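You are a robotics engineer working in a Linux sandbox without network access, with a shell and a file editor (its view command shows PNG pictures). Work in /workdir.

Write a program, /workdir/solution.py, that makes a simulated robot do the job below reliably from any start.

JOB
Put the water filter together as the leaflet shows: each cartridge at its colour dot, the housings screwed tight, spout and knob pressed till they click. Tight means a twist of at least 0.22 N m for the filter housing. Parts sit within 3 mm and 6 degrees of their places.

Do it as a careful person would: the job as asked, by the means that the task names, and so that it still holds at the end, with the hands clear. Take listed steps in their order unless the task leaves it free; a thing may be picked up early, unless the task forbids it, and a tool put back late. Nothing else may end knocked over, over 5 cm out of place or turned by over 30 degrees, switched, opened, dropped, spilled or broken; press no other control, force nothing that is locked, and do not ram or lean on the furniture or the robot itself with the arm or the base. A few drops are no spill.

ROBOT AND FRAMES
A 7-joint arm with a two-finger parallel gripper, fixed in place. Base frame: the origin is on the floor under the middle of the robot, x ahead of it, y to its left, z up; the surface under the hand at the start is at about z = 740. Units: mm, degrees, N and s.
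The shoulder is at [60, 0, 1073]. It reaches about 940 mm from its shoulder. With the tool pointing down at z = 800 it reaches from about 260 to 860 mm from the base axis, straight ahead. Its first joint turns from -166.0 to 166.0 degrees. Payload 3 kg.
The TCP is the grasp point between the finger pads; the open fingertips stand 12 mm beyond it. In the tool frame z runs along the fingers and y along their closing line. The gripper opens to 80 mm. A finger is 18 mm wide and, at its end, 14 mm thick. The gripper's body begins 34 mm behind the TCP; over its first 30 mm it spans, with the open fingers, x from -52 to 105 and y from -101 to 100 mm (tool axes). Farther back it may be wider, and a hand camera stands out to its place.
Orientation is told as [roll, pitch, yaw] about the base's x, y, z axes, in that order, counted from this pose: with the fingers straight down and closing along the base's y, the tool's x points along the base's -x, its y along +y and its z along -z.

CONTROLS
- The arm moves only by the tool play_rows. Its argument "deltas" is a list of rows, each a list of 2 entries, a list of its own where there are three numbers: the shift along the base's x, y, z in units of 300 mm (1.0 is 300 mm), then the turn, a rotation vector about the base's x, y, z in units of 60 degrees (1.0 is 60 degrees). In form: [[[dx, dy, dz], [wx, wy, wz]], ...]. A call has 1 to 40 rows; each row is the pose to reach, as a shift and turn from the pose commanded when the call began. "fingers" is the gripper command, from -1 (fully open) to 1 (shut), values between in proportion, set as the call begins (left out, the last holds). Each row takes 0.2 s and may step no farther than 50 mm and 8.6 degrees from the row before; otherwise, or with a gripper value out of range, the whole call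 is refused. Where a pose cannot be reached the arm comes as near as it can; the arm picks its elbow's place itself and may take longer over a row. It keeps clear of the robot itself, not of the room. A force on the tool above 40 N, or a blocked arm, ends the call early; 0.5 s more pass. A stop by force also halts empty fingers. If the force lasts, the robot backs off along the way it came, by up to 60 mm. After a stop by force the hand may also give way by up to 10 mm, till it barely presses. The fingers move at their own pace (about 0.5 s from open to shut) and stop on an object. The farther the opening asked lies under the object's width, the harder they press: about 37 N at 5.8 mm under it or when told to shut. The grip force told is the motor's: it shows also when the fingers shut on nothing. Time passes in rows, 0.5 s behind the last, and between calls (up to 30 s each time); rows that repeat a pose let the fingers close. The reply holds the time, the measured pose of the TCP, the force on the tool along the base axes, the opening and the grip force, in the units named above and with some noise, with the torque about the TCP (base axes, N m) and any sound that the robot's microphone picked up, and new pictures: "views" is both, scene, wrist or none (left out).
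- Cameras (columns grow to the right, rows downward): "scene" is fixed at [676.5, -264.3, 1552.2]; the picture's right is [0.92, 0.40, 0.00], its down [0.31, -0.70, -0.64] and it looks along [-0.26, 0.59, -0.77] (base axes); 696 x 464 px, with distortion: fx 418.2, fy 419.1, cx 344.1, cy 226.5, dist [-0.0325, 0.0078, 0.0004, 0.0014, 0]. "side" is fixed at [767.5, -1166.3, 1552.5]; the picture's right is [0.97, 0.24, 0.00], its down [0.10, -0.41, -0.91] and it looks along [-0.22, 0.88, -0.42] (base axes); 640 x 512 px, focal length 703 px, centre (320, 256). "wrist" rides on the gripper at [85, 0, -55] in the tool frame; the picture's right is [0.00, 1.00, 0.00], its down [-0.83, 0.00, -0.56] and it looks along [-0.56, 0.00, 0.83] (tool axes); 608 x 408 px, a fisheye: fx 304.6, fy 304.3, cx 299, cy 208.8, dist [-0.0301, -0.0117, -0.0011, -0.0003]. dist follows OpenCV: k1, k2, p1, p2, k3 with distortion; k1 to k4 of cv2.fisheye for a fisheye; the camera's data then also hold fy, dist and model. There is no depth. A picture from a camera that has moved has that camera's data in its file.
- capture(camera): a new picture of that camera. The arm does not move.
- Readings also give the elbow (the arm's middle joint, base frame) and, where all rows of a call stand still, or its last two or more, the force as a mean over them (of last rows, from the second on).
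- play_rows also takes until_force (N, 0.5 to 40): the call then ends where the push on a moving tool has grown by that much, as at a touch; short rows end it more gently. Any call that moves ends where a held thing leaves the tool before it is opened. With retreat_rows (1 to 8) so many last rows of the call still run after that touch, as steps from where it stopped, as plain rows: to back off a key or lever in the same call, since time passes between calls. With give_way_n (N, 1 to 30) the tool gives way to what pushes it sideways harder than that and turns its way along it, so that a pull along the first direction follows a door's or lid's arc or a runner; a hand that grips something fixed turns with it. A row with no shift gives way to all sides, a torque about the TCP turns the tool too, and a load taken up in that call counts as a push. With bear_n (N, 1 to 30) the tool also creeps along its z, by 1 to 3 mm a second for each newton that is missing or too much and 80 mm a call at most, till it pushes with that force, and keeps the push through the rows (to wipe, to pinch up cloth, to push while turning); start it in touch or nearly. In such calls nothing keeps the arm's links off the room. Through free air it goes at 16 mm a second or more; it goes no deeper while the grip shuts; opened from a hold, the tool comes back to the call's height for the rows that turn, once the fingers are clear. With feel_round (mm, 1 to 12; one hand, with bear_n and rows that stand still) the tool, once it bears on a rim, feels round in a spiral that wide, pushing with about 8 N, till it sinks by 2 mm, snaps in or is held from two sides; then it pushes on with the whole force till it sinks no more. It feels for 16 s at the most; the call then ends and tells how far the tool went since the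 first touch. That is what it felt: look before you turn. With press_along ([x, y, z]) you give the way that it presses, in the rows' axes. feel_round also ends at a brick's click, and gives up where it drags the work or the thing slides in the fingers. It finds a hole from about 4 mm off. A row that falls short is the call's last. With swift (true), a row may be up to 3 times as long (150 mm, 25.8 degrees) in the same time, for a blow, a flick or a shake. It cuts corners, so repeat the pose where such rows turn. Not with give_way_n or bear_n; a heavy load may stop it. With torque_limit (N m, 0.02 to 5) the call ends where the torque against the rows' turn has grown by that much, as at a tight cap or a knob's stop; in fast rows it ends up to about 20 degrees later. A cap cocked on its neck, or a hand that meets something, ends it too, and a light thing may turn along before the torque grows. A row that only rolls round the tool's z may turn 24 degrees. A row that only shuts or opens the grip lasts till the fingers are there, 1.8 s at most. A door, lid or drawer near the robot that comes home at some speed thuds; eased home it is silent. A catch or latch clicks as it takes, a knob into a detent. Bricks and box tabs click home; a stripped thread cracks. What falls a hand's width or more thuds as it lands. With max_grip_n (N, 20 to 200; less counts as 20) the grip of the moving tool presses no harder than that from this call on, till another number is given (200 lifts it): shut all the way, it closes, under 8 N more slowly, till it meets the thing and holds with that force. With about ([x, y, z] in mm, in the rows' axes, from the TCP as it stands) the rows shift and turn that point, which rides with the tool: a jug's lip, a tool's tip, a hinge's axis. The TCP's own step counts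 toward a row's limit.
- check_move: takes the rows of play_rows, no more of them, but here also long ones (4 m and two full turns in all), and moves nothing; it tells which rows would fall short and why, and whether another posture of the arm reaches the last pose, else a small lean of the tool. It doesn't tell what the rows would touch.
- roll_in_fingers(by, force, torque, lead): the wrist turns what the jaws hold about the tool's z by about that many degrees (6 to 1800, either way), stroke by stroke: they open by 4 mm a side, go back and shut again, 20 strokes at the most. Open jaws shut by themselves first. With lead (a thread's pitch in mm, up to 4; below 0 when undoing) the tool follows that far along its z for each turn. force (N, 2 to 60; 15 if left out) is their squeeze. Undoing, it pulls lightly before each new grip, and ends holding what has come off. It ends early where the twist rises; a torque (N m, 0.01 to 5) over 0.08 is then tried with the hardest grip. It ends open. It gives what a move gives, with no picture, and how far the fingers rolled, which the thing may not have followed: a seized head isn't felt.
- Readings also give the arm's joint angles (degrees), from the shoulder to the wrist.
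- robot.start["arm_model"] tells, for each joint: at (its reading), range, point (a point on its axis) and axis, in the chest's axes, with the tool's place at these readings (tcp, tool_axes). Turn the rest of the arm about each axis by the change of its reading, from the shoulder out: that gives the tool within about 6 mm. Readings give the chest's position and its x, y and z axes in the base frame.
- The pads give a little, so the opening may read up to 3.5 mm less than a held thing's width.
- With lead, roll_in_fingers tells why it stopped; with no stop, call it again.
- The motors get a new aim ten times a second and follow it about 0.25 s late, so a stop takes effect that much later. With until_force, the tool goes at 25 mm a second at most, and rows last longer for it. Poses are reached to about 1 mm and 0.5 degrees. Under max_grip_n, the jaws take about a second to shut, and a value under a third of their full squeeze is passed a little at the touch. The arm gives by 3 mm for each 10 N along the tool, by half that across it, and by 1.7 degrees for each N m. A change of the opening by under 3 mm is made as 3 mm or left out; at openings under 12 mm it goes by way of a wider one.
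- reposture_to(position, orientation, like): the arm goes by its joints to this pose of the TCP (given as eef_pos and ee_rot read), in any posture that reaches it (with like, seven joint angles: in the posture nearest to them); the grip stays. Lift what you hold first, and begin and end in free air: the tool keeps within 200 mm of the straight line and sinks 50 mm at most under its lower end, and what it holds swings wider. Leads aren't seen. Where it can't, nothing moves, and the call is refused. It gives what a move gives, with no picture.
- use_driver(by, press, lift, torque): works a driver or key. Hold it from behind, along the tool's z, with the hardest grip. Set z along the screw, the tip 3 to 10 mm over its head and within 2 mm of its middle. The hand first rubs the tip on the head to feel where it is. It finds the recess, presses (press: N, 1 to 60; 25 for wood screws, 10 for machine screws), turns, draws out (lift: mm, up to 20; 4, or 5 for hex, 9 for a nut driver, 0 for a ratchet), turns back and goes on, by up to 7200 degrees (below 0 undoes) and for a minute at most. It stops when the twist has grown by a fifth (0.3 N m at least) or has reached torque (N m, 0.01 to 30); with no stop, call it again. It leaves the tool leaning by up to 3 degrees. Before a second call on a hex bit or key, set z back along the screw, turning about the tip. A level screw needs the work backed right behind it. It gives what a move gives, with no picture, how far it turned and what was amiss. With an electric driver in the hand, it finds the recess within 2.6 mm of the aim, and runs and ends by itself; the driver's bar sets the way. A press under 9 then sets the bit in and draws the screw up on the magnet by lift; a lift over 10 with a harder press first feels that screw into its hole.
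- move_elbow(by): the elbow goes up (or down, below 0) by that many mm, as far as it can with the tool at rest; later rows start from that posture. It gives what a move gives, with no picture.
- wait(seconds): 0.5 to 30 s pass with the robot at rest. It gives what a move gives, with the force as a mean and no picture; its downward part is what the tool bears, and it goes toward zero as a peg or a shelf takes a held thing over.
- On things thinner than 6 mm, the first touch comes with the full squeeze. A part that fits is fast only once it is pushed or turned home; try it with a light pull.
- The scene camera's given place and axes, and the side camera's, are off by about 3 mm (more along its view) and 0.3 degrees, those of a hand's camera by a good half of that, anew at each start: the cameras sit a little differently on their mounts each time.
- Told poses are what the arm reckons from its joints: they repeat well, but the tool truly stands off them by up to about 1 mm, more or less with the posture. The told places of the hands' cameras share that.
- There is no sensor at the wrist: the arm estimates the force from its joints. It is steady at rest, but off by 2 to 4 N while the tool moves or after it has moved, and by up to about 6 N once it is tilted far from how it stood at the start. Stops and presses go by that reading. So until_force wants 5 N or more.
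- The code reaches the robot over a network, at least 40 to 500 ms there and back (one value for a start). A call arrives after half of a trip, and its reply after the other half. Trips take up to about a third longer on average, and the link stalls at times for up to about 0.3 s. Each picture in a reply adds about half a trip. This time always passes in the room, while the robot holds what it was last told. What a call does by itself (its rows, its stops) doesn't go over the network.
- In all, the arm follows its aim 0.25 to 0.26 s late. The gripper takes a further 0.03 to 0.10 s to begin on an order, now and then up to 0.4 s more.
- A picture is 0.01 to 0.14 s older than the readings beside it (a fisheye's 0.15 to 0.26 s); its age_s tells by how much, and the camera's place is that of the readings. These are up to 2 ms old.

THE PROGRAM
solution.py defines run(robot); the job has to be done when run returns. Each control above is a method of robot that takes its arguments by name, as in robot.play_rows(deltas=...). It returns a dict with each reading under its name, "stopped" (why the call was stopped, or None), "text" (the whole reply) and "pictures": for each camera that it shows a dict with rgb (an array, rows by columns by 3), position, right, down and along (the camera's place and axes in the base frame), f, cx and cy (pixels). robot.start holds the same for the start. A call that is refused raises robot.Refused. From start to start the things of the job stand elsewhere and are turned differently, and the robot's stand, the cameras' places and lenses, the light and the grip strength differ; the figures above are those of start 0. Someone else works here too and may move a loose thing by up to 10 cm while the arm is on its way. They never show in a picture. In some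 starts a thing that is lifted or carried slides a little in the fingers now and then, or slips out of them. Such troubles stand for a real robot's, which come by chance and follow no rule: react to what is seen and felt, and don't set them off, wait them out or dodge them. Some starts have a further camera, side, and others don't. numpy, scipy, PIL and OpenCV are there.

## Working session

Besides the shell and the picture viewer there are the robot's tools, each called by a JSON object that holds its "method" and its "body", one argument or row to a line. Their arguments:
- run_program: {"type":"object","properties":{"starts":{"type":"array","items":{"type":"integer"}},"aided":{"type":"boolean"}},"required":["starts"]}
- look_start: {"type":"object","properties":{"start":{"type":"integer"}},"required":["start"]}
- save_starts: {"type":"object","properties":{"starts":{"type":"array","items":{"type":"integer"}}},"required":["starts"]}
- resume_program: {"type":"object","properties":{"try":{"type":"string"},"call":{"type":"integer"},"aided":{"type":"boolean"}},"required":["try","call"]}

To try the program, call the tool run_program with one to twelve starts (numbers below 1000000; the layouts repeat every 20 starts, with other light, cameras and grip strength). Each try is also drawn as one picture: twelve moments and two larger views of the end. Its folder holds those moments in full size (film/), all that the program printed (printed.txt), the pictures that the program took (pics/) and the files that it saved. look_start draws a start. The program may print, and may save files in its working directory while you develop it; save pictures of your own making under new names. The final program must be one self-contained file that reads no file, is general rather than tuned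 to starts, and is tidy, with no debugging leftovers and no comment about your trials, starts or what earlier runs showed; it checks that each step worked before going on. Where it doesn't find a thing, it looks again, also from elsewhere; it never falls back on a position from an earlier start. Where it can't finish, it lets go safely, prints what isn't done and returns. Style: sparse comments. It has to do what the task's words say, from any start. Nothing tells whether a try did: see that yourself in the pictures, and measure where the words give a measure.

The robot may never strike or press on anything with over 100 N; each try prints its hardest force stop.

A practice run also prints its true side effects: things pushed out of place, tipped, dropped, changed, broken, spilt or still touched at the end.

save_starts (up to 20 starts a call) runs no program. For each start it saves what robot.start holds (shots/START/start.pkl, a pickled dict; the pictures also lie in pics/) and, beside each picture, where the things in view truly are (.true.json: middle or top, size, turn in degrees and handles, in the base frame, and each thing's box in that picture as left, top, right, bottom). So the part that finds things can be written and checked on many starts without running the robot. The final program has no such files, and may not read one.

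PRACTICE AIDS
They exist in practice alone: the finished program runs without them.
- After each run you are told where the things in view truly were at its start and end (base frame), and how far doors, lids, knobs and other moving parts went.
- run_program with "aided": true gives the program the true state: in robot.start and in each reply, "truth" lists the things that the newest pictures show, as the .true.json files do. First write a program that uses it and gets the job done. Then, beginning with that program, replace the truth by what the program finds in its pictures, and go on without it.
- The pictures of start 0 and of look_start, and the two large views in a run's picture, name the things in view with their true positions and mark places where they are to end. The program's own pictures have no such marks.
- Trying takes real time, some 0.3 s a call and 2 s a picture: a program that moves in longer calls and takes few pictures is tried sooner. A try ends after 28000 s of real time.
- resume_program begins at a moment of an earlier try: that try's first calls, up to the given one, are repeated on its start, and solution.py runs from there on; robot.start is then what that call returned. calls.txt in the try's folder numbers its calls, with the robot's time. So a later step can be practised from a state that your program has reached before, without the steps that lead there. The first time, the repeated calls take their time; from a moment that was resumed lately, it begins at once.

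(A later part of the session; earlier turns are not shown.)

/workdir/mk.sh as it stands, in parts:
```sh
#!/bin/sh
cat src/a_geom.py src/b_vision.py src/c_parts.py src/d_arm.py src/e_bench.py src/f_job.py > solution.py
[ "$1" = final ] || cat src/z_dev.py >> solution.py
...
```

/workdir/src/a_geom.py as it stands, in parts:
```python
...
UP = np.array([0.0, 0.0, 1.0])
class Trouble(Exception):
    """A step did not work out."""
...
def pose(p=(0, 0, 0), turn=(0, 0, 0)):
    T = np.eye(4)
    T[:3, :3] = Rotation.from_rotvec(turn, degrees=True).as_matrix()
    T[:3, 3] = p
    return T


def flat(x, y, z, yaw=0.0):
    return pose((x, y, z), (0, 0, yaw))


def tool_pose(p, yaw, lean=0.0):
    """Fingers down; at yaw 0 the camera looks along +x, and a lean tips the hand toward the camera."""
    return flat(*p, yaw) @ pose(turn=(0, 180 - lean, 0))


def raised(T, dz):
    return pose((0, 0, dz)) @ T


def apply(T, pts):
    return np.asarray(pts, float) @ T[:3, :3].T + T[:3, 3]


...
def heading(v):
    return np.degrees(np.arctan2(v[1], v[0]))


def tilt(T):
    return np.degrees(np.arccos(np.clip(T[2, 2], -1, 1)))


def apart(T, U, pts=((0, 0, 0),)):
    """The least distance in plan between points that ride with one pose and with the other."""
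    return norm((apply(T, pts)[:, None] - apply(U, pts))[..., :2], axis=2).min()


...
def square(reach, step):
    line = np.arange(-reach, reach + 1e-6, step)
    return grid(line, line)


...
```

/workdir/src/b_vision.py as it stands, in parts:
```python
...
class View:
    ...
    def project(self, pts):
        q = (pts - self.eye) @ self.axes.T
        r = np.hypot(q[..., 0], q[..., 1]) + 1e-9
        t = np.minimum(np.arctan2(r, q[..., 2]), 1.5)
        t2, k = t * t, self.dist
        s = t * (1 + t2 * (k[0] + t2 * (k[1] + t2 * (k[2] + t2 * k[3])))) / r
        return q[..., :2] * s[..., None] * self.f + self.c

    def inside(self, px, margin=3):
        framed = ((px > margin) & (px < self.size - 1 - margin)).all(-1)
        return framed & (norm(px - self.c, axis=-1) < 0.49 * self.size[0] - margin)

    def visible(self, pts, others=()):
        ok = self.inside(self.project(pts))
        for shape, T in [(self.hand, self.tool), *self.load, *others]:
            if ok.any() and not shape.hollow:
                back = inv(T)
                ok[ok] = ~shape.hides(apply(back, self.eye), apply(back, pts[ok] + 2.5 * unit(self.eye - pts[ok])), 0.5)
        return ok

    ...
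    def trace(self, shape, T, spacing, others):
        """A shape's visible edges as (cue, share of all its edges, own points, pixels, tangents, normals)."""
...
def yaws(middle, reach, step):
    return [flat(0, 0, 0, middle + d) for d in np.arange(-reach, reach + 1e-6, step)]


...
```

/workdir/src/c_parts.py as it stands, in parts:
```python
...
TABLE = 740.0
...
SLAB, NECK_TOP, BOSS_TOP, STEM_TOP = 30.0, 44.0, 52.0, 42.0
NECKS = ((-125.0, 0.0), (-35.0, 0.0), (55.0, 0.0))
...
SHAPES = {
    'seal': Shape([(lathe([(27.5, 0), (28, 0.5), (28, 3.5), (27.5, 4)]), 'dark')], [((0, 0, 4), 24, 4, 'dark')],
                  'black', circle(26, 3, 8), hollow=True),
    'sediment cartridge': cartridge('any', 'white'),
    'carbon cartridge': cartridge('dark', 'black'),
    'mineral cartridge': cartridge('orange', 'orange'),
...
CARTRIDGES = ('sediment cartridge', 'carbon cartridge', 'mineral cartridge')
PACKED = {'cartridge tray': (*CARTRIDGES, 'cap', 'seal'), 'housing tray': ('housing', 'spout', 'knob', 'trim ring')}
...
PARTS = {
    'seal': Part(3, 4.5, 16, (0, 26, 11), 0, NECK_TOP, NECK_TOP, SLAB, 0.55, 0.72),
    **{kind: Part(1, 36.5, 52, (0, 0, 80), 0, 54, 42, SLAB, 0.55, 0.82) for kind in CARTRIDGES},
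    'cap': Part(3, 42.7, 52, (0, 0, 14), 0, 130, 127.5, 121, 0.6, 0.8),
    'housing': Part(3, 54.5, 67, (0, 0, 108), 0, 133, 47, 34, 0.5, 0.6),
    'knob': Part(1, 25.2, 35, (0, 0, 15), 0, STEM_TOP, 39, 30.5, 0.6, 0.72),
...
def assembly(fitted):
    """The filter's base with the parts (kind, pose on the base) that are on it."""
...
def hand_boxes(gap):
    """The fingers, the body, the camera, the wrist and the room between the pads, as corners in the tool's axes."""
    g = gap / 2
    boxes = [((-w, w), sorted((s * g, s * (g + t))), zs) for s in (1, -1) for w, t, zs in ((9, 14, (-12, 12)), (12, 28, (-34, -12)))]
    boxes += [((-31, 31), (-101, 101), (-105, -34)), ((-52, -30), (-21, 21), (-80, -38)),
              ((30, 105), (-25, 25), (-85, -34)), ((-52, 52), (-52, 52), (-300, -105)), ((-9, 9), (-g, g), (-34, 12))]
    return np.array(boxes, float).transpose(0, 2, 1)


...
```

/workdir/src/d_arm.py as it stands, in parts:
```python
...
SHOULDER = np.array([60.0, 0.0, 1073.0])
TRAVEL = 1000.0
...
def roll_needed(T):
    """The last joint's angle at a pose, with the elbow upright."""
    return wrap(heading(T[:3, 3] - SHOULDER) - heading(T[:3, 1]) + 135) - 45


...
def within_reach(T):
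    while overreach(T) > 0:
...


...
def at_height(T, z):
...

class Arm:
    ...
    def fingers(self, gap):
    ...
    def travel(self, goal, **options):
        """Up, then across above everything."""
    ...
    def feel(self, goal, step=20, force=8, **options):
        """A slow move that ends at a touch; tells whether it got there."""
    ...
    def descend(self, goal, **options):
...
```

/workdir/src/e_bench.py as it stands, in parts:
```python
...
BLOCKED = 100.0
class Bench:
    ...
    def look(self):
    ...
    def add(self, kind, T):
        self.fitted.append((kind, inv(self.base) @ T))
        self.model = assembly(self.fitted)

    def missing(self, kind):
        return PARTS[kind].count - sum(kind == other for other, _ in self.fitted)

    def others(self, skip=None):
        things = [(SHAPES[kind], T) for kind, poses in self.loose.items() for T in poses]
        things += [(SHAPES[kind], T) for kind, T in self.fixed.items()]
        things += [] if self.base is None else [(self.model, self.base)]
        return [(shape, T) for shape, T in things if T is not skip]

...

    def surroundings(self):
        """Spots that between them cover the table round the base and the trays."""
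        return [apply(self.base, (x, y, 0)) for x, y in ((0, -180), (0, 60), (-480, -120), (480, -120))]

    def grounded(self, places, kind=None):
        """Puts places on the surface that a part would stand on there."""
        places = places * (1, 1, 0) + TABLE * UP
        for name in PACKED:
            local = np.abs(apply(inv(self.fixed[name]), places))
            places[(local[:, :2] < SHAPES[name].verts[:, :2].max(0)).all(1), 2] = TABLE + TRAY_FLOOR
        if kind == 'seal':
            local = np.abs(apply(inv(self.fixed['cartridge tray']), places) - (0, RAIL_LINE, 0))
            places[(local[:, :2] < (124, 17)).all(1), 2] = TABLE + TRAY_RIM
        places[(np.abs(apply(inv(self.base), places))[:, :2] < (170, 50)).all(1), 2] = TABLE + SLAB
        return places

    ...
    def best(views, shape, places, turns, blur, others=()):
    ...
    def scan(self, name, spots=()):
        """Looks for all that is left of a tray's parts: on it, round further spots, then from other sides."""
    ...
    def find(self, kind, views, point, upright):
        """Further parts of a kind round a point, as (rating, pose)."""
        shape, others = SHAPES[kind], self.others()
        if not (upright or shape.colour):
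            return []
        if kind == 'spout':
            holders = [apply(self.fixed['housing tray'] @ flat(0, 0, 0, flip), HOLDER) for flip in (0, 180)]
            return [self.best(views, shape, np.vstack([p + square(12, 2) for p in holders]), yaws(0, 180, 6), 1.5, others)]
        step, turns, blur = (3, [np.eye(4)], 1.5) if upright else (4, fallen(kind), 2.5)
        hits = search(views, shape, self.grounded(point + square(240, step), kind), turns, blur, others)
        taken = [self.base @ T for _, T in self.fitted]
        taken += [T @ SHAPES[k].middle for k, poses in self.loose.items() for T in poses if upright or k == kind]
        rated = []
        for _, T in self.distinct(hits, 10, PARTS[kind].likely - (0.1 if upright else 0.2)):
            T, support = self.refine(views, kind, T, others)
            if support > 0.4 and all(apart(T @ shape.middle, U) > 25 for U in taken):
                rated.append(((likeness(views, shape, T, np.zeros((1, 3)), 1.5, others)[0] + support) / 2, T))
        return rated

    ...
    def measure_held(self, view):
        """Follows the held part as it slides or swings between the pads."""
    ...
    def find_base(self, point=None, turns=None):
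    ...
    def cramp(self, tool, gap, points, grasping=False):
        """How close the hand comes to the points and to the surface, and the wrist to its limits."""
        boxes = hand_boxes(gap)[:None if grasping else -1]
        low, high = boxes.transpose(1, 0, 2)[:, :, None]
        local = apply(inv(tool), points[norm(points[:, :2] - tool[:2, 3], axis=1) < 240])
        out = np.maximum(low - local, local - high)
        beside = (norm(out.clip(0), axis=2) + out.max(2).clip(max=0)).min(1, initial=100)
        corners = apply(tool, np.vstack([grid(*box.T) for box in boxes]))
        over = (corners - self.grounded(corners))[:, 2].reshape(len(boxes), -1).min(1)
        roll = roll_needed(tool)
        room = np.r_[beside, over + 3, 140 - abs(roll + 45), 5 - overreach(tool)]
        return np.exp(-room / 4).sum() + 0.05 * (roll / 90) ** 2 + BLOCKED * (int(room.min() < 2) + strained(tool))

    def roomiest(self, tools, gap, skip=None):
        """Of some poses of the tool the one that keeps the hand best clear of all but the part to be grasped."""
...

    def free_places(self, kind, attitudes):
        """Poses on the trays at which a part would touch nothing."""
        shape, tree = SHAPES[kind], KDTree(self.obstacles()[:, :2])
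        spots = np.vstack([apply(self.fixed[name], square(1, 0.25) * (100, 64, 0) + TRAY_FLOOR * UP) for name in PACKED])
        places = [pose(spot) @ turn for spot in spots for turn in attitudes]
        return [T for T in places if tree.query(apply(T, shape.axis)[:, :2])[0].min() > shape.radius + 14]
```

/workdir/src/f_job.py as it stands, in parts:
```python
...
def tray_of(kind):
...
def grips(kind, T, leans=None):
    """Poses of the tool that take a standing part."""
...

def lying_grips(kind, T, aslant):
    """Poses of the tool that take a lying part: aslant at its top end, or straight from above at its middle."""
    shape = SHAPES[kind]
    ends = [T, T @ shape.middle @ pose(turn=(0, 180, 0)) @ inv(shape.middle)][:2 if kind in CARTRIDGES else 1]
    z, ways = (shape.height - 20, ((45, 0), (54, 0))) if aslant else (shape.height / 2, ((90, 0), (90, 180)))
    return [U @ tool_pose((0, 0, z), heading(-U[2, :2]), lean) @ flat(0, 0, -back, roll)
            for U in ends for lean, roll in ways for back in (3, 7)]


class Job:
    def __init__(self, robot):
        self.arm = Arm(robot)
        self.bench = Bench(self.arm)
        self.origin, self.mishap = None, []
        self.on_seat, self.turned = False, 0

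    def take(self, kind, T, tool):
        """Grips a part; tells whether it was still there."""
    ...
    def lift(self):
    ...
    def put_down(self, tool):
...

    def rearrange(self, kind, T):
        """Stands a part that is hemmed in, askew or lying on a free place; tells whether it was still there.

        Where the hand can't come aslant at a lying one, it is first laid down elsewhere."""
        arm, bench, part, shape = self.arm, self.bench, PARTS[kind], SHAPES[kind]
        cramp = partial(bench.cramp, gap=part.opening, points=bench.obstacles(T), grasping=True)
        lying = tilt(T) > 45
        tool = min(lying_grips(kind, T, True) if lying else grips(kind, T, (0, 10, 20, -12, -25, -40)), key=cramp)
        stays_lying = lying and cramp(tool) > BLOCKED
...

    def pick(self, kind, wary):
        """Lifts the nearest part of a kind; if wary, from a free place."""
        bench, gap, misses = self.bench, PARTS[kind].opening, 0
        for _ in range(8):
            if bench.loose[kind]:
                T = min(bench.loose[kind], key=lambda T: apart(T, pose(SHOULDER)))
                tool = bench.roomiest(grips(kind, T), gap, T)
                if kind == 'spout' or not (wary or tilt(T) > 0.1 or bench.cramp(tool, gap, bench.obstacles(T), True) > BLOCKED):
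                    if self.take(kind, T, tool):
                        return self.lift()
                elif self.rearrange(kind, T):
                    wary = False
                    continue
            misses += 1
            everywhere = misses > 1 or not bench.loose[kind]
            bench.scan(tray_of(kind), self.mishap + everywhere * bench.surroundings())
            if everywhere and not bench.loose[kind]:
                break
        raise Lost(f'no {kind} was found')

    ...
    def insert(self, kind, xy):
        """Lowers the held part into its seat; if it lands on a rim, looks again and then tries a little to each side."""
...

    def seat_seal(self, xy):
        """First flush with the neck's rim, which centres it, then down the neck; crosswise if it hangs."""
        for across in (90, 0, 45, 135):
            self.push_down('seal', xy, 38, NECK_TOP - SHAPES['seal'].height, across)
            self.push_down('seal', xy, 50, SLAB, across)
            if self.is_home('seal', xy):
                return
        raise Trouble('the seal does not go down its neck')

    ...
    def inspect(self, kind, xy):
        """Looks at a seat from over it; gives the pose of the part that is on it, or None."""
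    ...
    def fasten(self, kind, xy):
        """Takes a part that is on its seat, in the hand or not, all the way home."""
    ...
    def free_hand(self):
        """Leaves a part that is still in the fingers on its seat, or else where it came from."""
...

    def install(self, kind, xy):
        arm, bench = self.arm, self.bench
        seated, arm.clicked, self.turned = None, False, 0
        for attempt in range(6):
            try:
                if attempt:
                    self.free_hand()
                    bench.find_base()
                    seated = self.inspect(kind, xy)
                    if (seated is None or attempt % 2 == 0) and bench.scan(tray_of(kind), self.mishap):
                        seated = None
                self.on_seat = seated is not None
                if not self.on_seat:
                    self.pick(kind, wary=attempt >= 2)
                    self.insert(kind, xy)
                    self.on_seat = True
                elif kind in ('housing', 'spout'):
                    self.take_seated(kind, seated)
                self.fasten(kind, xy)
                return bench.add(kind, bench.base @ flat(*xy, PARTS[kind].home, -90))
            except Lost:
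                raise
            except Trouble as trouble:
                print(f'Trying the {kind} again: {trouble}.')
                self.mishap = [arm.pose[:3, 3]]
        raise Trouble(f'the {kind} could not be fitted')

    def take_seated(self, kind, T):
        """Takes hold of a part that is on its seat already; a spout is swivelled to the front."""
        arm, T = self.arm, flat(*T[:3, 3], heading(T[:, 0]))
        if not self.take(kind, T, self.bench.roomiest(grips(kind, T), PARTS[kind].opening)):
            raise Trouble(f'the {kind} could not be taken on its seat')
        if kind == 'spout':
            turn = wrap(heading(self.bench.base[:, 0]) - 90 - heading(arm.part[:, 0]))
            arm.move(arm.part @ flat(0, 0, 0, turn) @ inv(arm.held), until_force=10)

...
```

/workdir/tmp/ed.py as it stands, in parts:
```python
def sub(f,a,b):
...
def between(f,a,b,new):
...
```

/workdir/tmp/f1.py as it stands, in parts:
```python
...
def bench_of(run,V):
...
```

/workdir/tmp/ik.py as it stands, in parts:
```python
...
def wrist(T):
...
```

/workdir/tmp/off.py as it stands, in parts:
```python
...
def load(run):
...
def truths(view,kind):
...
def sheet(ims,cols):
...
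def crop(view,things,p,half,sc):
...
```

```bash
cd /workdir; cat runs/032_start101/printed.txt; ls runs/032_start101 runs/032_start101/pics | head -30; sed -n 1,3p runs/032_start101/calls.txt; ls runs/032_start101/pics | wc -l
```

```text
Trying the seal again: the part slipped out of the fingers.
Trying the seal again: the hand met something on the way down.
Trying the seal again: the hand met something on the way down.
Trying the seal again: the hand met something on the way down.
The water filter is put together.
runs/032_start101:
calls.txt
film
film.png
pics
printed.txt
solution.py

runs/032_start101/pics:
000_scene.json
000_scene.png
000_side.json
000_side.png
000_wrist.json
000_wrist.png
003_wrist.json
003_wrist.png
006_wrist.json
006_wrist.png
009_wrist.json
009_wrist.png
011_wrist.json
011_wrist.png
014_wrist.json
014_wrist.png
016_wrist.json
016_wrist.png
019_wrist.json
019_wrist.png
022_wrist.json
1 1.2 s play_rows
2 4.4 s play_rows
3 5.2 s play_rows
254
```

View /workdir/runs/032_start101/film.png

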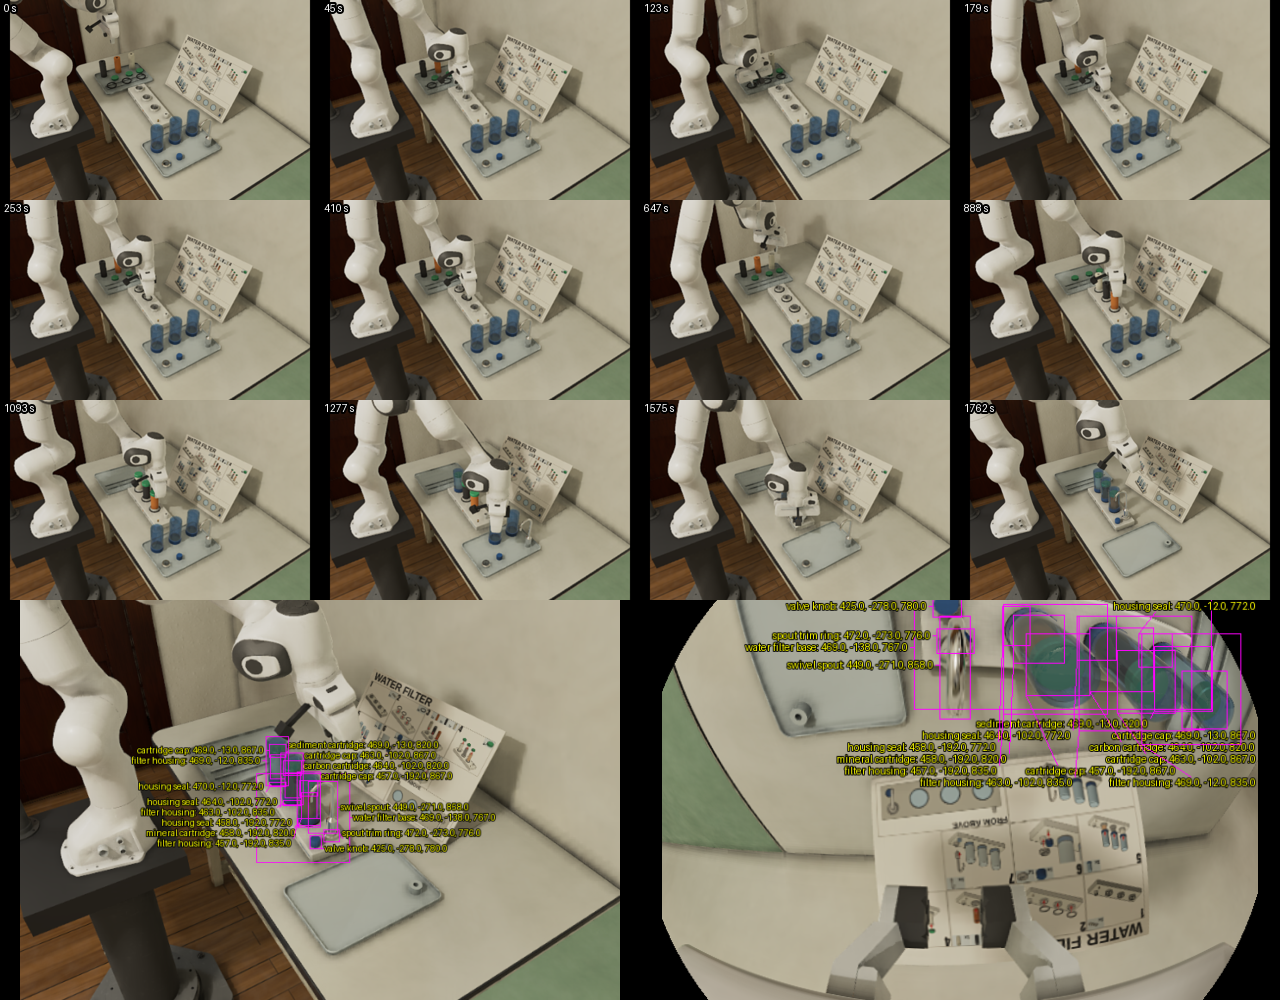

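```bash
cd /workdir && ls runs/032_start101/pics/*wrist.png | sed 's|.*/||;s|_wrist.png||' | sed -n 15,60p | tr '\n' ' '; python - <<'E'
import glob,cv2,numpy as np,json
fs=sorted(glob.glob('/workdir/runs/032_start101/pics/*wrist.png'))[15:55]
ims=[]
for f in fs:
    im=cv2.resize(cv2.imread(f),None,fx=.4,fy=.4,interpolation=cv2.INTER_AREA); cv2.putText(im,f.split('/')[-1][:3],(3,14),0,.5,(0,255,255),1); ims.append(im)
cv2.imwrite('/workdir/tmp/a.jpg',np.vstack([np.hstack(ims[k:k+8]) for k in range(0,40,8)]),[1,90])
E
```

```text
040 044 047 060 063 099 102 105 114 116 122 126 129 131 134 136 138 141 146 150 153 155 158 160 162 165 170 174 204 207 209 217 219 223 226 228 230 233 240 243 245 248 250 278 281 284 
```

View /workdir/tmp/a.jpg

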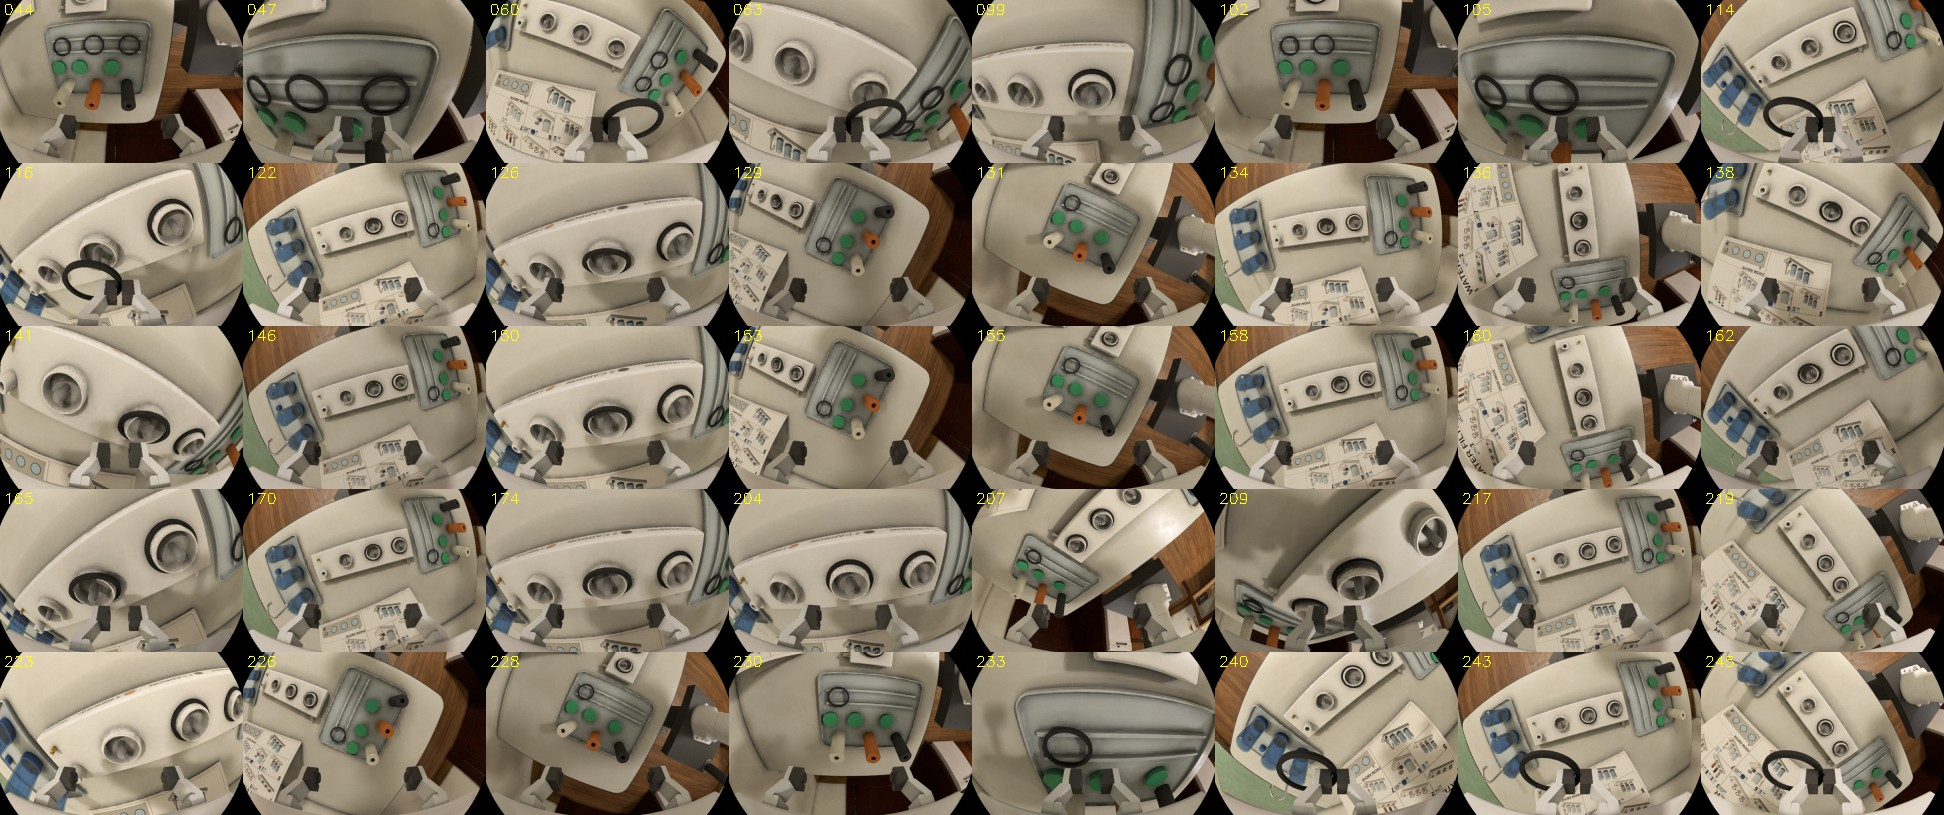

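```bash
cd /workdir && rm -rf src_032 && cp -r src src_032 && cd tmp && cat > e1.py <<'E'
from ed import *
sub('c_parts.py',"""((-52, 52), (-52, 52), (-300, -105)), ((-9, 9), (-g, g), (-34, 12))]""",
"""((-52, 52), (-52, 52), (-160, -105)),
              ((-62, 62), (-75, 75), (-330, -160)), ((-9, 9), (-g, g), (-34, 12))]""")
sub('e_bench.py',"""        self.model = assembly(self.fitted)

""","""        self.model = assembly(self.fitted)
        self.loose[kind] = [U for U in self.loose[kind] if apart(U, T) > 20]

""")
between('e_bench.py',"    def others(self, skip=None):","    def surroundings(",'''    def others(self, *skip):
        things = [(SHAPES[kind], T) for kind, poses in self.loose.items() for T in poses]
        things += [(SHAPES[kind], T) for kind, T in self.fixed.items()]
        things += [] if self.base is None else [(self.model, self.base)]
        return [(shape, T) for shape, T in things if not any(T is U for U in skip)]

    def obstacles(self, *skip):
        return np.vstack([apply(T, shape.bulk) for shape, T in self.others(*skip)])

''')
sub('e_bench.py',"""            if support > 0.4 and all(apart(T @ shape.middle, U) > 25 for U in taken):""",
"""            if support > 0.4 and apply(T, shape.verts)[:, 2].min() > TABLE - 7 and all(apart(T @ shape.middle, U) > 25 for U in taken):""")
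sub('e_bench.py',"axis=1) < 240])","axis=1) < 180 + 330 * norm(tool[:2, 2])])")
between('e_bench.py',"    def free_places(self, kind, attitudes):",None,'''    def in_the_way(self, T, tools, gap):
        """The standing part (kind, pose) that most hinders a grip which only such parts hinder, or None."""
        near = [(kind, U) for kind, poses in self.loose.items() for U in poses
                if U is not T and kind != 'spout' and tilt(U) < 45 and apart(U, T) < 250]
        firm = self.obstacles(T, *(U for _, U in near))
        costs = np.array([[self.cramp(tool, gap, apply(U, SHAPES[kind].bulk), True) for kind, U in near]
                          for tool in tools if self.cramp(tool, gap, firm, True) < BLOCKED])
        return near[costs[costs.clip(max=BLOCKED + 10).sum(1).argmin()].argmax()] if costs.size else None

    def free_places(self, kind):
        """Places on and between the trays at which a standing part would touch nothing."""
        sides = ConvexHull(np.vstack([apply(self.fixed[name], SHAPES[name].verts)[:, :2] for name in PACKED])).equations
        places = self.grounded(self.base[:3, 3] + square(600, 24))
        within = (places[:, :2] @ sides[:, :2].T + sides[:, 2]).max(1) < -SHAPES[kind].radius
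        clear = KDTree(self.obstacles()[:, :2]).query(places[:, :2])[0] > SHAPES[kind].radius + 14
        return places[within & clear & (places[:, 2] < TABLE + SLAB)]
''')
between('f_job.py',"def lying_grips(kind, T, aslant):","class Job:",'''def lying_grips(kind, T):
    """Poses of the tool that take a lying part near its top end, such that a lean of the hand stands it up."""
    shape = SHAPES[kind]
    ends = [T, T @ shape.middle @ pose(turn=(0, 180, 0)) @ inv(shape.middle)][:2 if kind in CARTRIDGES else 1]
    ways = ((-72, 16), (-90, 14), (-90, 26), (45, 18))
    return [U @ tool_pose((0, 0, shape.height - depth), heading(-np.sign(lean) * U[2, :2]) + swing, lean) @ pose((0, 0, -back))
            for U in ends for lean, depth in ways for swing in (0, -15, 15) for back in (3, 7)]


''')
between('f_job.py',"    def rearrange(self, kind, T):","    def pick(self",'''    def rearrange(self, kind, T, keep_off=None):
        """Stands a part that is hemmed in, askew or lying on a free place, or first a neighbour that is in the way.

        Tells whether that part was still there."""
        arm, bench, part = self.arm, self.bench, PARTS[kind]
        cramp = partial(bench.cramp, gap=part.opening, points=bench.obstacles(T), grasping=True)
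        tools = lying_grips(kind, T) if tilt(T) > 45 else grips(kind, T, (0, 10, 20, -12, -25, -40))
        tool = min(tools, key=cramp)
        neighbour = cramp(tool) > BLOCKED and keep_off is None and bench.in_the_way(T, tools, part.opening)
        if neighbour:
            return self.rearrange(*neighbour, keep_off=T)
        if cramp(tool) > BLOCKED + 3:
            raise Trouble(f'the hand has no room to take the {kind}')
        if not self.take(kind, T, tool):
            return False
        self.lift()
        bench.measure_held(bench.look())

        def cost(place):
            nearness = 0 if keep_off is None else np.exp(3 - apart(place, keep_off) / 50)
            return cramp(place @ inv(arm.held)) + cramp(place @ tool_pose(part.grip, 0, part.lean)) + nearness

        place = min((pose(p) @ turn for p in bench.free_places(kind) for turn in yaws(0, 170, 20)), key=cost, default=None)
        if place is None or cost(place) > BLOCKED:
            raise Trouble(f'there is no free place for the {kind}')
        self.put_down(place @ inv(arm.held))
        bench.loose[kind].append(pose(place[:3, 3]))
        return True

''')
sub('f_job.py',"""        \"\"\"Lifts the nearest part of a kind; if wary, from a free place.\"\"\"""","""        \"\"\"Lifts a part of a kind, first one that is on the base or else stands; if wary, from a free place.\"\"\"""")
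sub('f_job.py',"""key=lambda T: apart(T, pose(SHOULDER)))""","""key=lambda T: (not bench.on_base(T[:3, 3]), tilt(T) > 45, apart(T, pose(SHOULDER))))""")
sub('e_bench.py',"""        places[(np.abs(apply(inv(self.base), places))[:, :2] < (170, 50)).all(1), 2] = TABLE + SLAB
""","""        places[self.on_base(places), 2] = TABLE + SLAB
""")
sub('e_bench.py',"""    def grounded(self, places, kind=None):""","""    def on_base(self, places):
        return (np.abs(apply(inv(self.base), places))[..., :2] < (170, 50)).all(-1)

    def grounded(self, places, kind=None):""")
sub('e_bench.py',"places[within & clear & (places[:, 2] < TABLE + SLAB)]","places[within & clear & ~self.on_base(places)]")
sub('f_job.py',"""    def seat_seal(self, xy):""",'''    def centre_seal(self, xy, T):
        """Takes a seal that is perched on its neck by its outside and shifts it to the middle."""
        arm, bench = self.arm, self.bench
        shift = (apply(bench.base, (*xy, 0)) - T[:3, 3]) * (1, 1, 0)
        tool = bench.roomiest([tool_pose((*T[:2, 3], TABLE + SLAB + 14.5), heading(shift) + flip) for flip in (0, 180)], 74)
        arm.travel(within_reach(at_height(tool, TRAVEL)), gap=74)
        arm.descend(raised(tool, 30))
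        arm.descend(tool, step=4)
        arm.fingers(54)
        arm.feel(pose(shift) @ tool, step=2)
        arm.fingers(70)

    def seat_seal(self, xy):''')
between('f_job.py',"    def install(self, kind, xy):","    def take_seated(",'''    def take_stock(self, kind, xy, thorough):
        """After a mishap: gives the pose of the part if it is in its seat, and else finds where it is."""
        bench = self.bench
        self.free_hand()
        bench.find_base()
        seat, T = bench.base @ flat(*xy, 0), self.inspect(kind, xy)
        if (T is None or thorough) and bench.scan(tray_of(kind), self.mishap):
            T = None
        if T is None:
            T = next((U for U in bench.loose[kind] if apart(U, seat) < 20 and tilt(U) < 45), None)
        bench.loose[kind] = [U for U in bench.loose[kind] if apart(U, seat) > 20 or tilt(U) > 45]
        if T is None or kind in ('seal', 'spout') or apart(T, seat) < 4.5:
            return T
        bench.loose[kind].append(T)
        return None

    def install(self, kind, xy):
        arm, bench = self.arm, self.bench
        arm.clicked, self.turned = False, 0
        for attempt in range(6):
            try:
                seated = self.take_stock(kind, xy, thorough=attempt % 2 == 0) if attempt else None
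                self.on_seat = seated is not None
                if not self.on_seat:
                    self.pick(kind, wary=attempt >= 2)
                    self.insert(kind, xy)
                    self.on_seat = True
                elif kind == 'seal':
                    self.centre_seal(xy, seated)
                elif kind in ('housing', 'spout'):
                    self.take_seated(kind, seated)
                self.fasten(kind, xy)
                return bench.add(kind, bench.base @ flat(*xy, PARTS[kind].home, -90))
            except Lost:
                raise
            except Trouble as trouble:
                print(f'Trying the {kind} again: {trouble}.')
                self.mishap = [arm.pose[:3, 3]]
        raise Trouble(f'the {kind} could not be fitted')

''')
E
python e1.py && cd .. && grep -n "others(\|obstacles(\|hand_boxes(" src/*.py | grep -v "def " | cut -c1-140
cat > tmp/g1.py <<'E'
from f1 import *
rng=np.random.default_rng(int(sys.argv[1]))
res=collections.Counter()
for f in sorted(glob.glob('/workdir/runs/026*')+glob.glob('/workdir/runs/027*'))[::2]:
    run=f.split('/')[-1]; V=load(run); b,t=bench_of(run,V)
    home={k:list({tuple(T[:3,3].round(-1)):T for v in V[:14] for T in truths(v,k)}.values())[:PARTS[k].count] for k in PARTS}
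    for kind,done in (('mineral cartridge',['seal']),('housing',['seal','cap',*CARTRIDGES])):
      for trial in range(3):
        b.loose={k:[] if k in done else list(v) for k,v in home.items()}
        b.fitted=[('seal',flat(*xy,30)) for xy in NECKS]
        if kind=='housing': b.fitted+=[(k,flat(*xy,30)) for k,xy in zip(CARTRIDGES,NECKS)]+[('cap',flat(*xy,121)) for xy in NECKS]
        b.model=assembly(b.fitted)
        U=b.loose[kind].pop(rng.integers(len(b.loose[kind]))); sh=SHAPES[kind]
        tree=KDTree(np.vstack([apply(T,s.bulk) for s,T in b.others() if not s.hollow])[:,:2])
        for _ in range(200):
            p=b.grounded((U[:3,3]+np.r_[rng.normal(0,45,2),0])[None])[0]
            T=flat(*p[:2],p[2]+sh.radius,rng.uniform(0,360))@pose(turn=(0,90,0))@inv(sh.middle)
            if tree.query(apply(T,sh.axis)[:,:2])[0].min()>sh.radius: break
        b.loose[kind].append(T); part=PARTS[kind]; t0=time.time(); log=[]
        for _ in range(4):
            cr=partial(b.cramp,gap=part.opening,points=b.obstacles(T),grasping=True)
            tools=lying_grips(kind,T); tool=min(tools,key=cr)
            if cr(tool)<BLOCKED: break
            n=b.in_the_way(T,tools,part.opening)
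            if not n: break
            log.append(n[0]); b.loose[n[0]]=[x for x in b.loose[n[0]] if x is not n[1]]
        held=inv(tool)@T; held=held@flat(0,0,0,heading(inv(held)[:,1])-90)
        cost=lambda pl: cr(pl@inv(held))+cr(pl@tool_pose(part.grip,0,0))
        pl=min((pose(p)@turn for p in b.free_places(kind) for turn in yaws(0,170,20)),key=cost)
        tl=pl@inv(held)
        print(run,kind[:7],'moved',log,'pick %.1f lean %.0f'%(cr(tool),180-tilt(tool)),'place %.2f lean %.0f roll %.0f'%(cost(pl),180-tilt(tl),roll_needed(tl)),apply(inv(b.base),pl[:3,3]).round(),'%.0fs'%(time.time()-t0),flush=True)
        res[kind,cr(tool)<BLOCKED+3 and cost(pl)<BLOCKED]+=1
print(res)
E
cd tmp && python g1.py 1 | cut -c5-150
```

```text
< truncated: earlier output is in /tmp/bash_jobs.1000/a54a40c2d3a8/stdout >
rt0 mineral moved ['sediment cartridge'] pick 0.5 lean 15 place 3584944107.19 lean 90 roll 111 [-395.  -57.    4.] 12s
start0 mineral moved [] pick 1.6 lean 47 place 0.05 lean 45 roll -62 [ -80. -165.    0.] 10s
start0 housing moved ['housing'] pick 0.3 lean 47 place 0.05 lean 45 roll -61 [  56. -174.    0.] 13s
start0 housing moved ['housing'] pick 0.0 lean 0 place 0.02 lean 90 roll -28 [-165. -176.    0.] 14s
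start0 housing moved ['housing'] pick 0.0 lean 0 place 0.01 lean 90 roll -28 [-165. -176.    0.] 16s
start2 mineral moved [] pick 0.3 lean 45 place 0.04 lean 45 roll -60 [-209.  -91.    0.] 9s
start2 mineral moved [] pick 103.3 lean 0 place 0.34 lean 90 roll -105 [-159. -111.    0.] 11s
start2 mineral moved [] pick 0.2 lean 45 place 0.04 lean 45 roll -60 [-209.  -91.    0.] 9s
start2 housing moved [] pick 3797.4 lean 15 place 0.02 lean 90 roll -41 [-394.  -64.    4.] 12s
start2 housing moved [] pick 105.5 lean 0 place 0.02 lean 90 roll 38 [-394.  -64.    4.] 13s
start2 housing moved [] pick 170.9 lean 15 place 0.02 lean 90 roll 36 [-376.  -48.    4.] 13s
start4 mineral moved [] pick 105.4 lean 0 place 3584943804.14 lean 90 roll 36 [-344. -124.    4.] 13s
start4 mineral moved ['sediment cartridge'] pick 0.7 lean 15 place 0.13 lean 90 roll -98 [-176. -164.    0.] 13s
start4 mineral moved [] pick 0.5 lean 15 place 0.16 lean 90 roll -103 [-142. -165.    0.] 14s
start4 housing moved ['housing'] pick 1.2 lean 15 place 0.03 lean 90 roll -42 [-158. -147.    0.] 12s
start4 housing moved ['housing', 'housing'] pick 0.0 lean 18 place 0.02 lean 72 roll -41 [-378. -123.    4.] 12s
start4 housing moved [] pick 0.2 lean 0 place 0.03 lean 90 roll -42 [-158. -147.    0.] 13s
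start10 mineral moved ['carbon cartridge'] pick 0.6 lean 15 place 178484054.38 lean 90 roll 92 [-388.   44.    4.] 11s
start10 mineral moved ['sediment cartridge'] pick 0.6 lean 15 place 0.15 lean 90 roll -102 [-189. -108.    0.] 11s
start10 mineral moved ['carbon cartridge'] pick 0.6 lean 15 place 178484507.80 lean 90 roll -76 [335. -53.   4.] 11s
start10 housing moved [] pick 0.1 lean 15 place 0.05 lean 90 roll -65 [-385.  -42.    4.] 10s
start10 housing moved [] pick 0.1 lean 15 place 0.05 lean 90 roll -65 [-385.  -42.    4.] 9s
start10 housing moved [] pick 104.8 lean 15 place 0.06 lean 90 roll -65 [-385.  -42.    4.] 10s
start13 mineral moved [] pick 0.2 lean 45 place 8282160899253112822711713792.00 lean 135 roll -37 [-366. -127.    4.] 11s
start13 mineral moved ['carbon cartridge'] pick 0.7 lean 15 place 0.01 lean 90 roll -10 [-346. -221.    4.] 13s
start13 mineral moved [] pick 0.1 lean 45 place 0.05 lean 45 roll -61 [  58. -159.    0.] 11s
start13 housing moved [] pick 0.7 lean 45 place 0.05 lean 45 roll -61 [-342. -122.    4.] 11s
start13 housing moved ['housing'] pick 0.1 lean 0 place 0.00 lean 90 roll 1 [-337. -145.    4.] 13s
start13 housing moved [] pick 466.5 lean 15 place 0.00 lean 90 roll 1 [-337. -145.    4.] 12s
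start15 mineral moved [] pick 0.1 lean 0 place 178484054.06 lean 90 roll -4 [-359.  -72.    4.] 12s
start15 mineral moved [] pick 0.7 lean 15 place 0.19 lean 90 roll -110 [-123. -115.    0.] 12s
start15 mineral moved ['carbon cartridge'] pick 0.7 lean 15 place 0.06 lean 90 roll -41 [-393.  -71.    4.] 11s
start15 housing moved [] pick 114.3 lean 45 place 0.05 lean 45 roll -63 [  64. -104.    0.] 8s
start15 housing moved [] pick 0.2 lean 15 place 0.02 lean 90 roll -43 [-375.  -55.    4.] 9s
start15 housing moved [] pick 106.4 lean 45 place 0.05 lean 45 roll -63 [  64. -104.    0.] 8s
start18 mineral moved ['carbon cartridge'] pick 0.4 lean 15 place 0.01 lean 90 roll -28 [-390. -154.    4.] 11s
start18 mineral moved ['carbon cartridge'] pick 0.3 lean 15 place 0.01 lean 90 roll -28 [-390. -154.    4.] 10s
start18 mineral moved [] pick 0.1 lean 45 place 0.05 lean 45 roll -61 [-75. -93.   0.] 9s
start18 housing moved [] pick 15485.0 lean 15 place 0.00 lean 90 roll 1 [-362.  -59.    4.] 12s
start18 housing moved ['housing'] pick 0.0 lean 15 place
Still running in the background as job /tmp/bash_jobs.1000/a54a40c2d3a8 (pid 7444).
```

```bash
kill -- -$(cat /tmp/bash_jobs.1000/a54a40c2d3a8/pid); cd /workdir/tmp && cat > v4.py <<'E'
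from off import *
ims=[]
for run in ('030_start1','030_start6'):
    V=load(run); best={}
    for i,v in enumerate(V):
        for t in v.reply.get('truth') or []:
            if t['name'].endswith(' cartridge') and t['tilt']>45:
                c=np.array(t['centre']); px=v.project(c)
                if v.inside(px,50) and v.visible(c[None]+20*UP)[0]:
                    key=(t['name'],int((heading(v.eye-c)%360)//120)); d=norm(v.eye-c)
                    if key not in best or d<best[key][0]: best[key]=(d,i,c,t)
    for key,(d,i,c,t) in sorted(best.items()):
        half=int(75*304/d); im=crop(V[i],[],c,min(half,200),2); im=cv2.resize(im,(300,300),interpolation=cv2.INTER_CUBIC)
        cv2.putText(im,'%s %d t%d y%d'%(key[0][:4],i,t['tilt'],t['yaw']),(3,14),0,.5,(0,255,255),1); ims.append(im)
    print([ (t['name'],t['tilt'],t['centre']) for t in V[-1].reply['truth'] if t['name'].endswith(' cartridge')])
sheet(ims,6)
E
python v4.py
```

```text
[('sediment cartridge', 100, [626.0, 120.0, 766.0]), ('carbon cartridge', 99, [410.0, 154.0, 769.0]), ('mineral cartridge', 90, [431.0, 270.0, 786.0])]
[('sediment cartridge', 90, [389.0, 266.0, 763.0]), ('carbon cartridge', 90, [356.0, 202.0, 770.0]), ('mineral cartridge', 180, [451.0, -138.0, 820.0])]
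```

View /workdir/tmp/a.jpg

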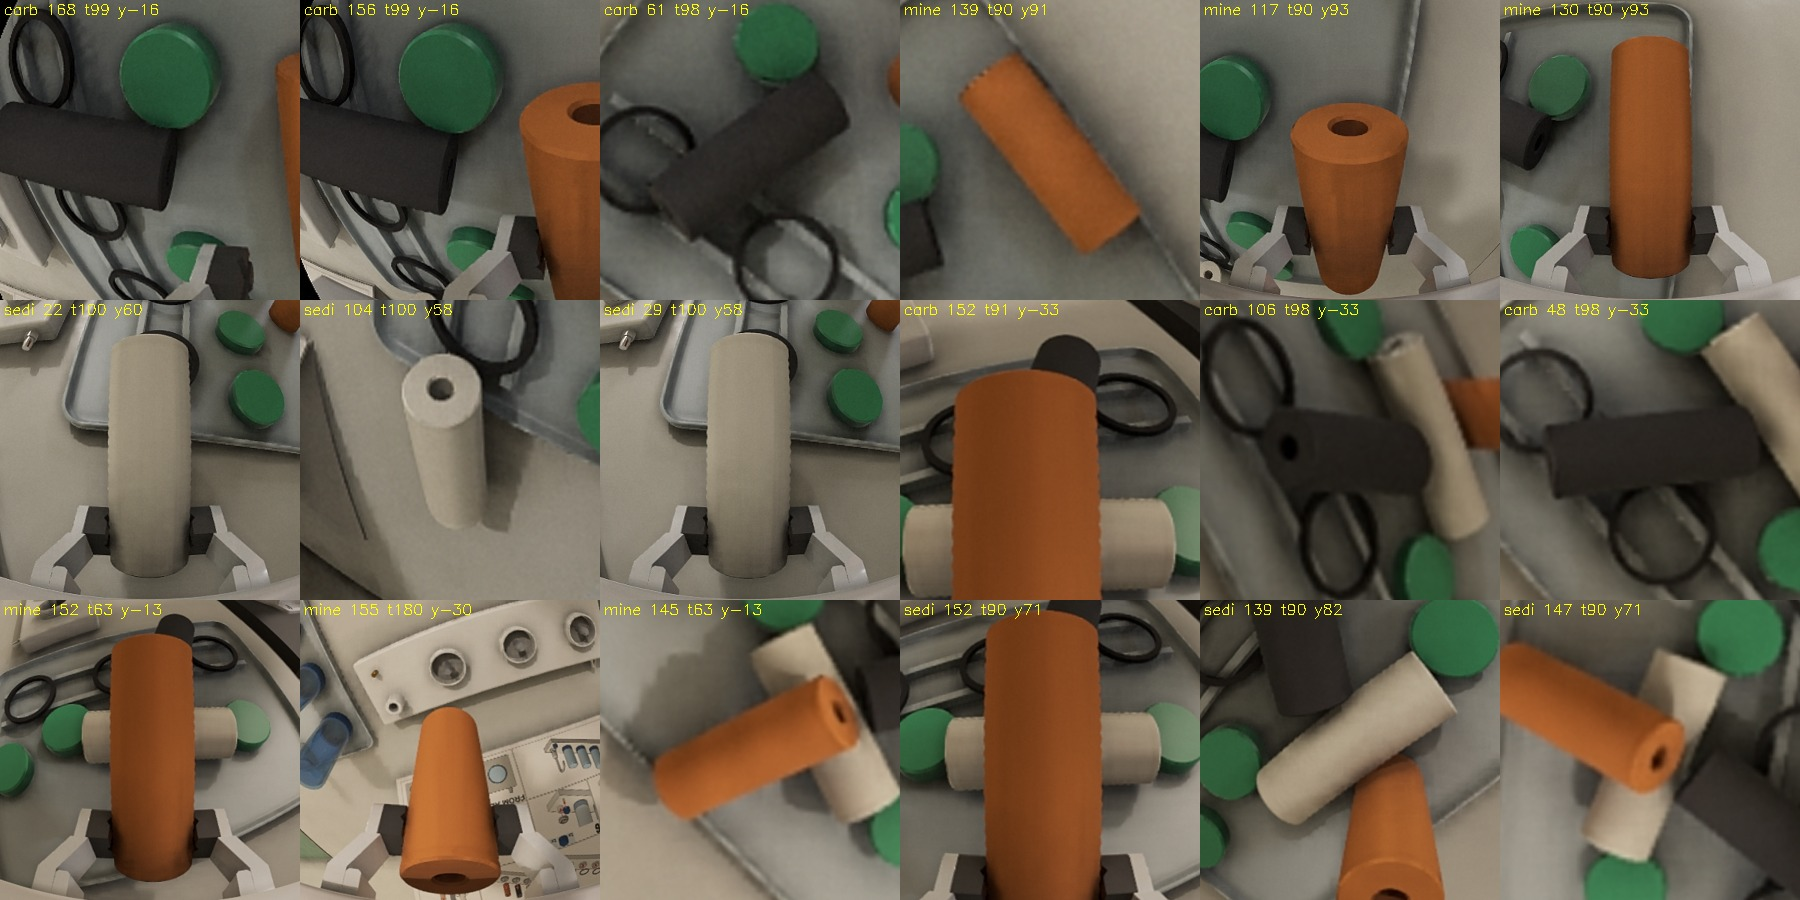

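```bash
cd /workdir/tmp && grep -n "LOOK" ../runs/030_start6/trace.txt | tail -6 | cut -c1-80; cat > v5.py <<'E'
from off import *
ims=[]
V=load('030_start6')
def pic(v,box,sc): return cv2.resize(v.reply['pictures']['wrist']['rgb'][box[1]:box[3],box[0]:box[2],::-1],None,fx=sc,fy=sc,interpolation=cv2.INTER_CUBIC)
W=load('028_start6'); t=open('/workdir/runs/028_start6/trace.txt').read().split('>> install mineral')[1].split('>> install')[0]
ks=[int(k) for k in re.findall(r'LOOK (\d+)',t)]; print(ks)
def top(v,z):
    c=[t['centre'] for t in v.reply['truth'] if t['name']=='mineral cartridge'][0]; p=v.project(np.array(c)+(0,0,50)).round().astype(int)
    x=np.clip(p[0],90,518); y=np.clip(p[1],70,338); return pic(v,(x-90,y-70,x+90,y+70),3)
n=len(V)
sheet([top(W[k],0) for k in (ks[1],ks[2],ks[-1])]+[top(V[k],0) for k in (154,155,n-1)],3)
E
python v5.py
```

```text
2300:433 LOOK 152 [418.8, 332.2, 797.6] [-0.1, 60.7, 69.1]
2313:442 LOOK 153 [473.6, 294.5, 1000.1] [-0.1, -0.2, 35.1]
2323:444 LOOK 154 [472.9, 294.9, 879.4] [-0.1, -0.2, 35.1]
2337:452 LOOK 155 [450.5, -137.1, 1004.6] [0.4, 0.0, -19.0]
2342:454 LOOK 156 [450.3, -137.5, 909.8] [0.1, -0.3, -18.5]
2381:487 LOOK 157 [448.5, -137.3, 925.5] [-0.2, 0.0, -18.8]
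[39, 40, 41, 42, 43]
```

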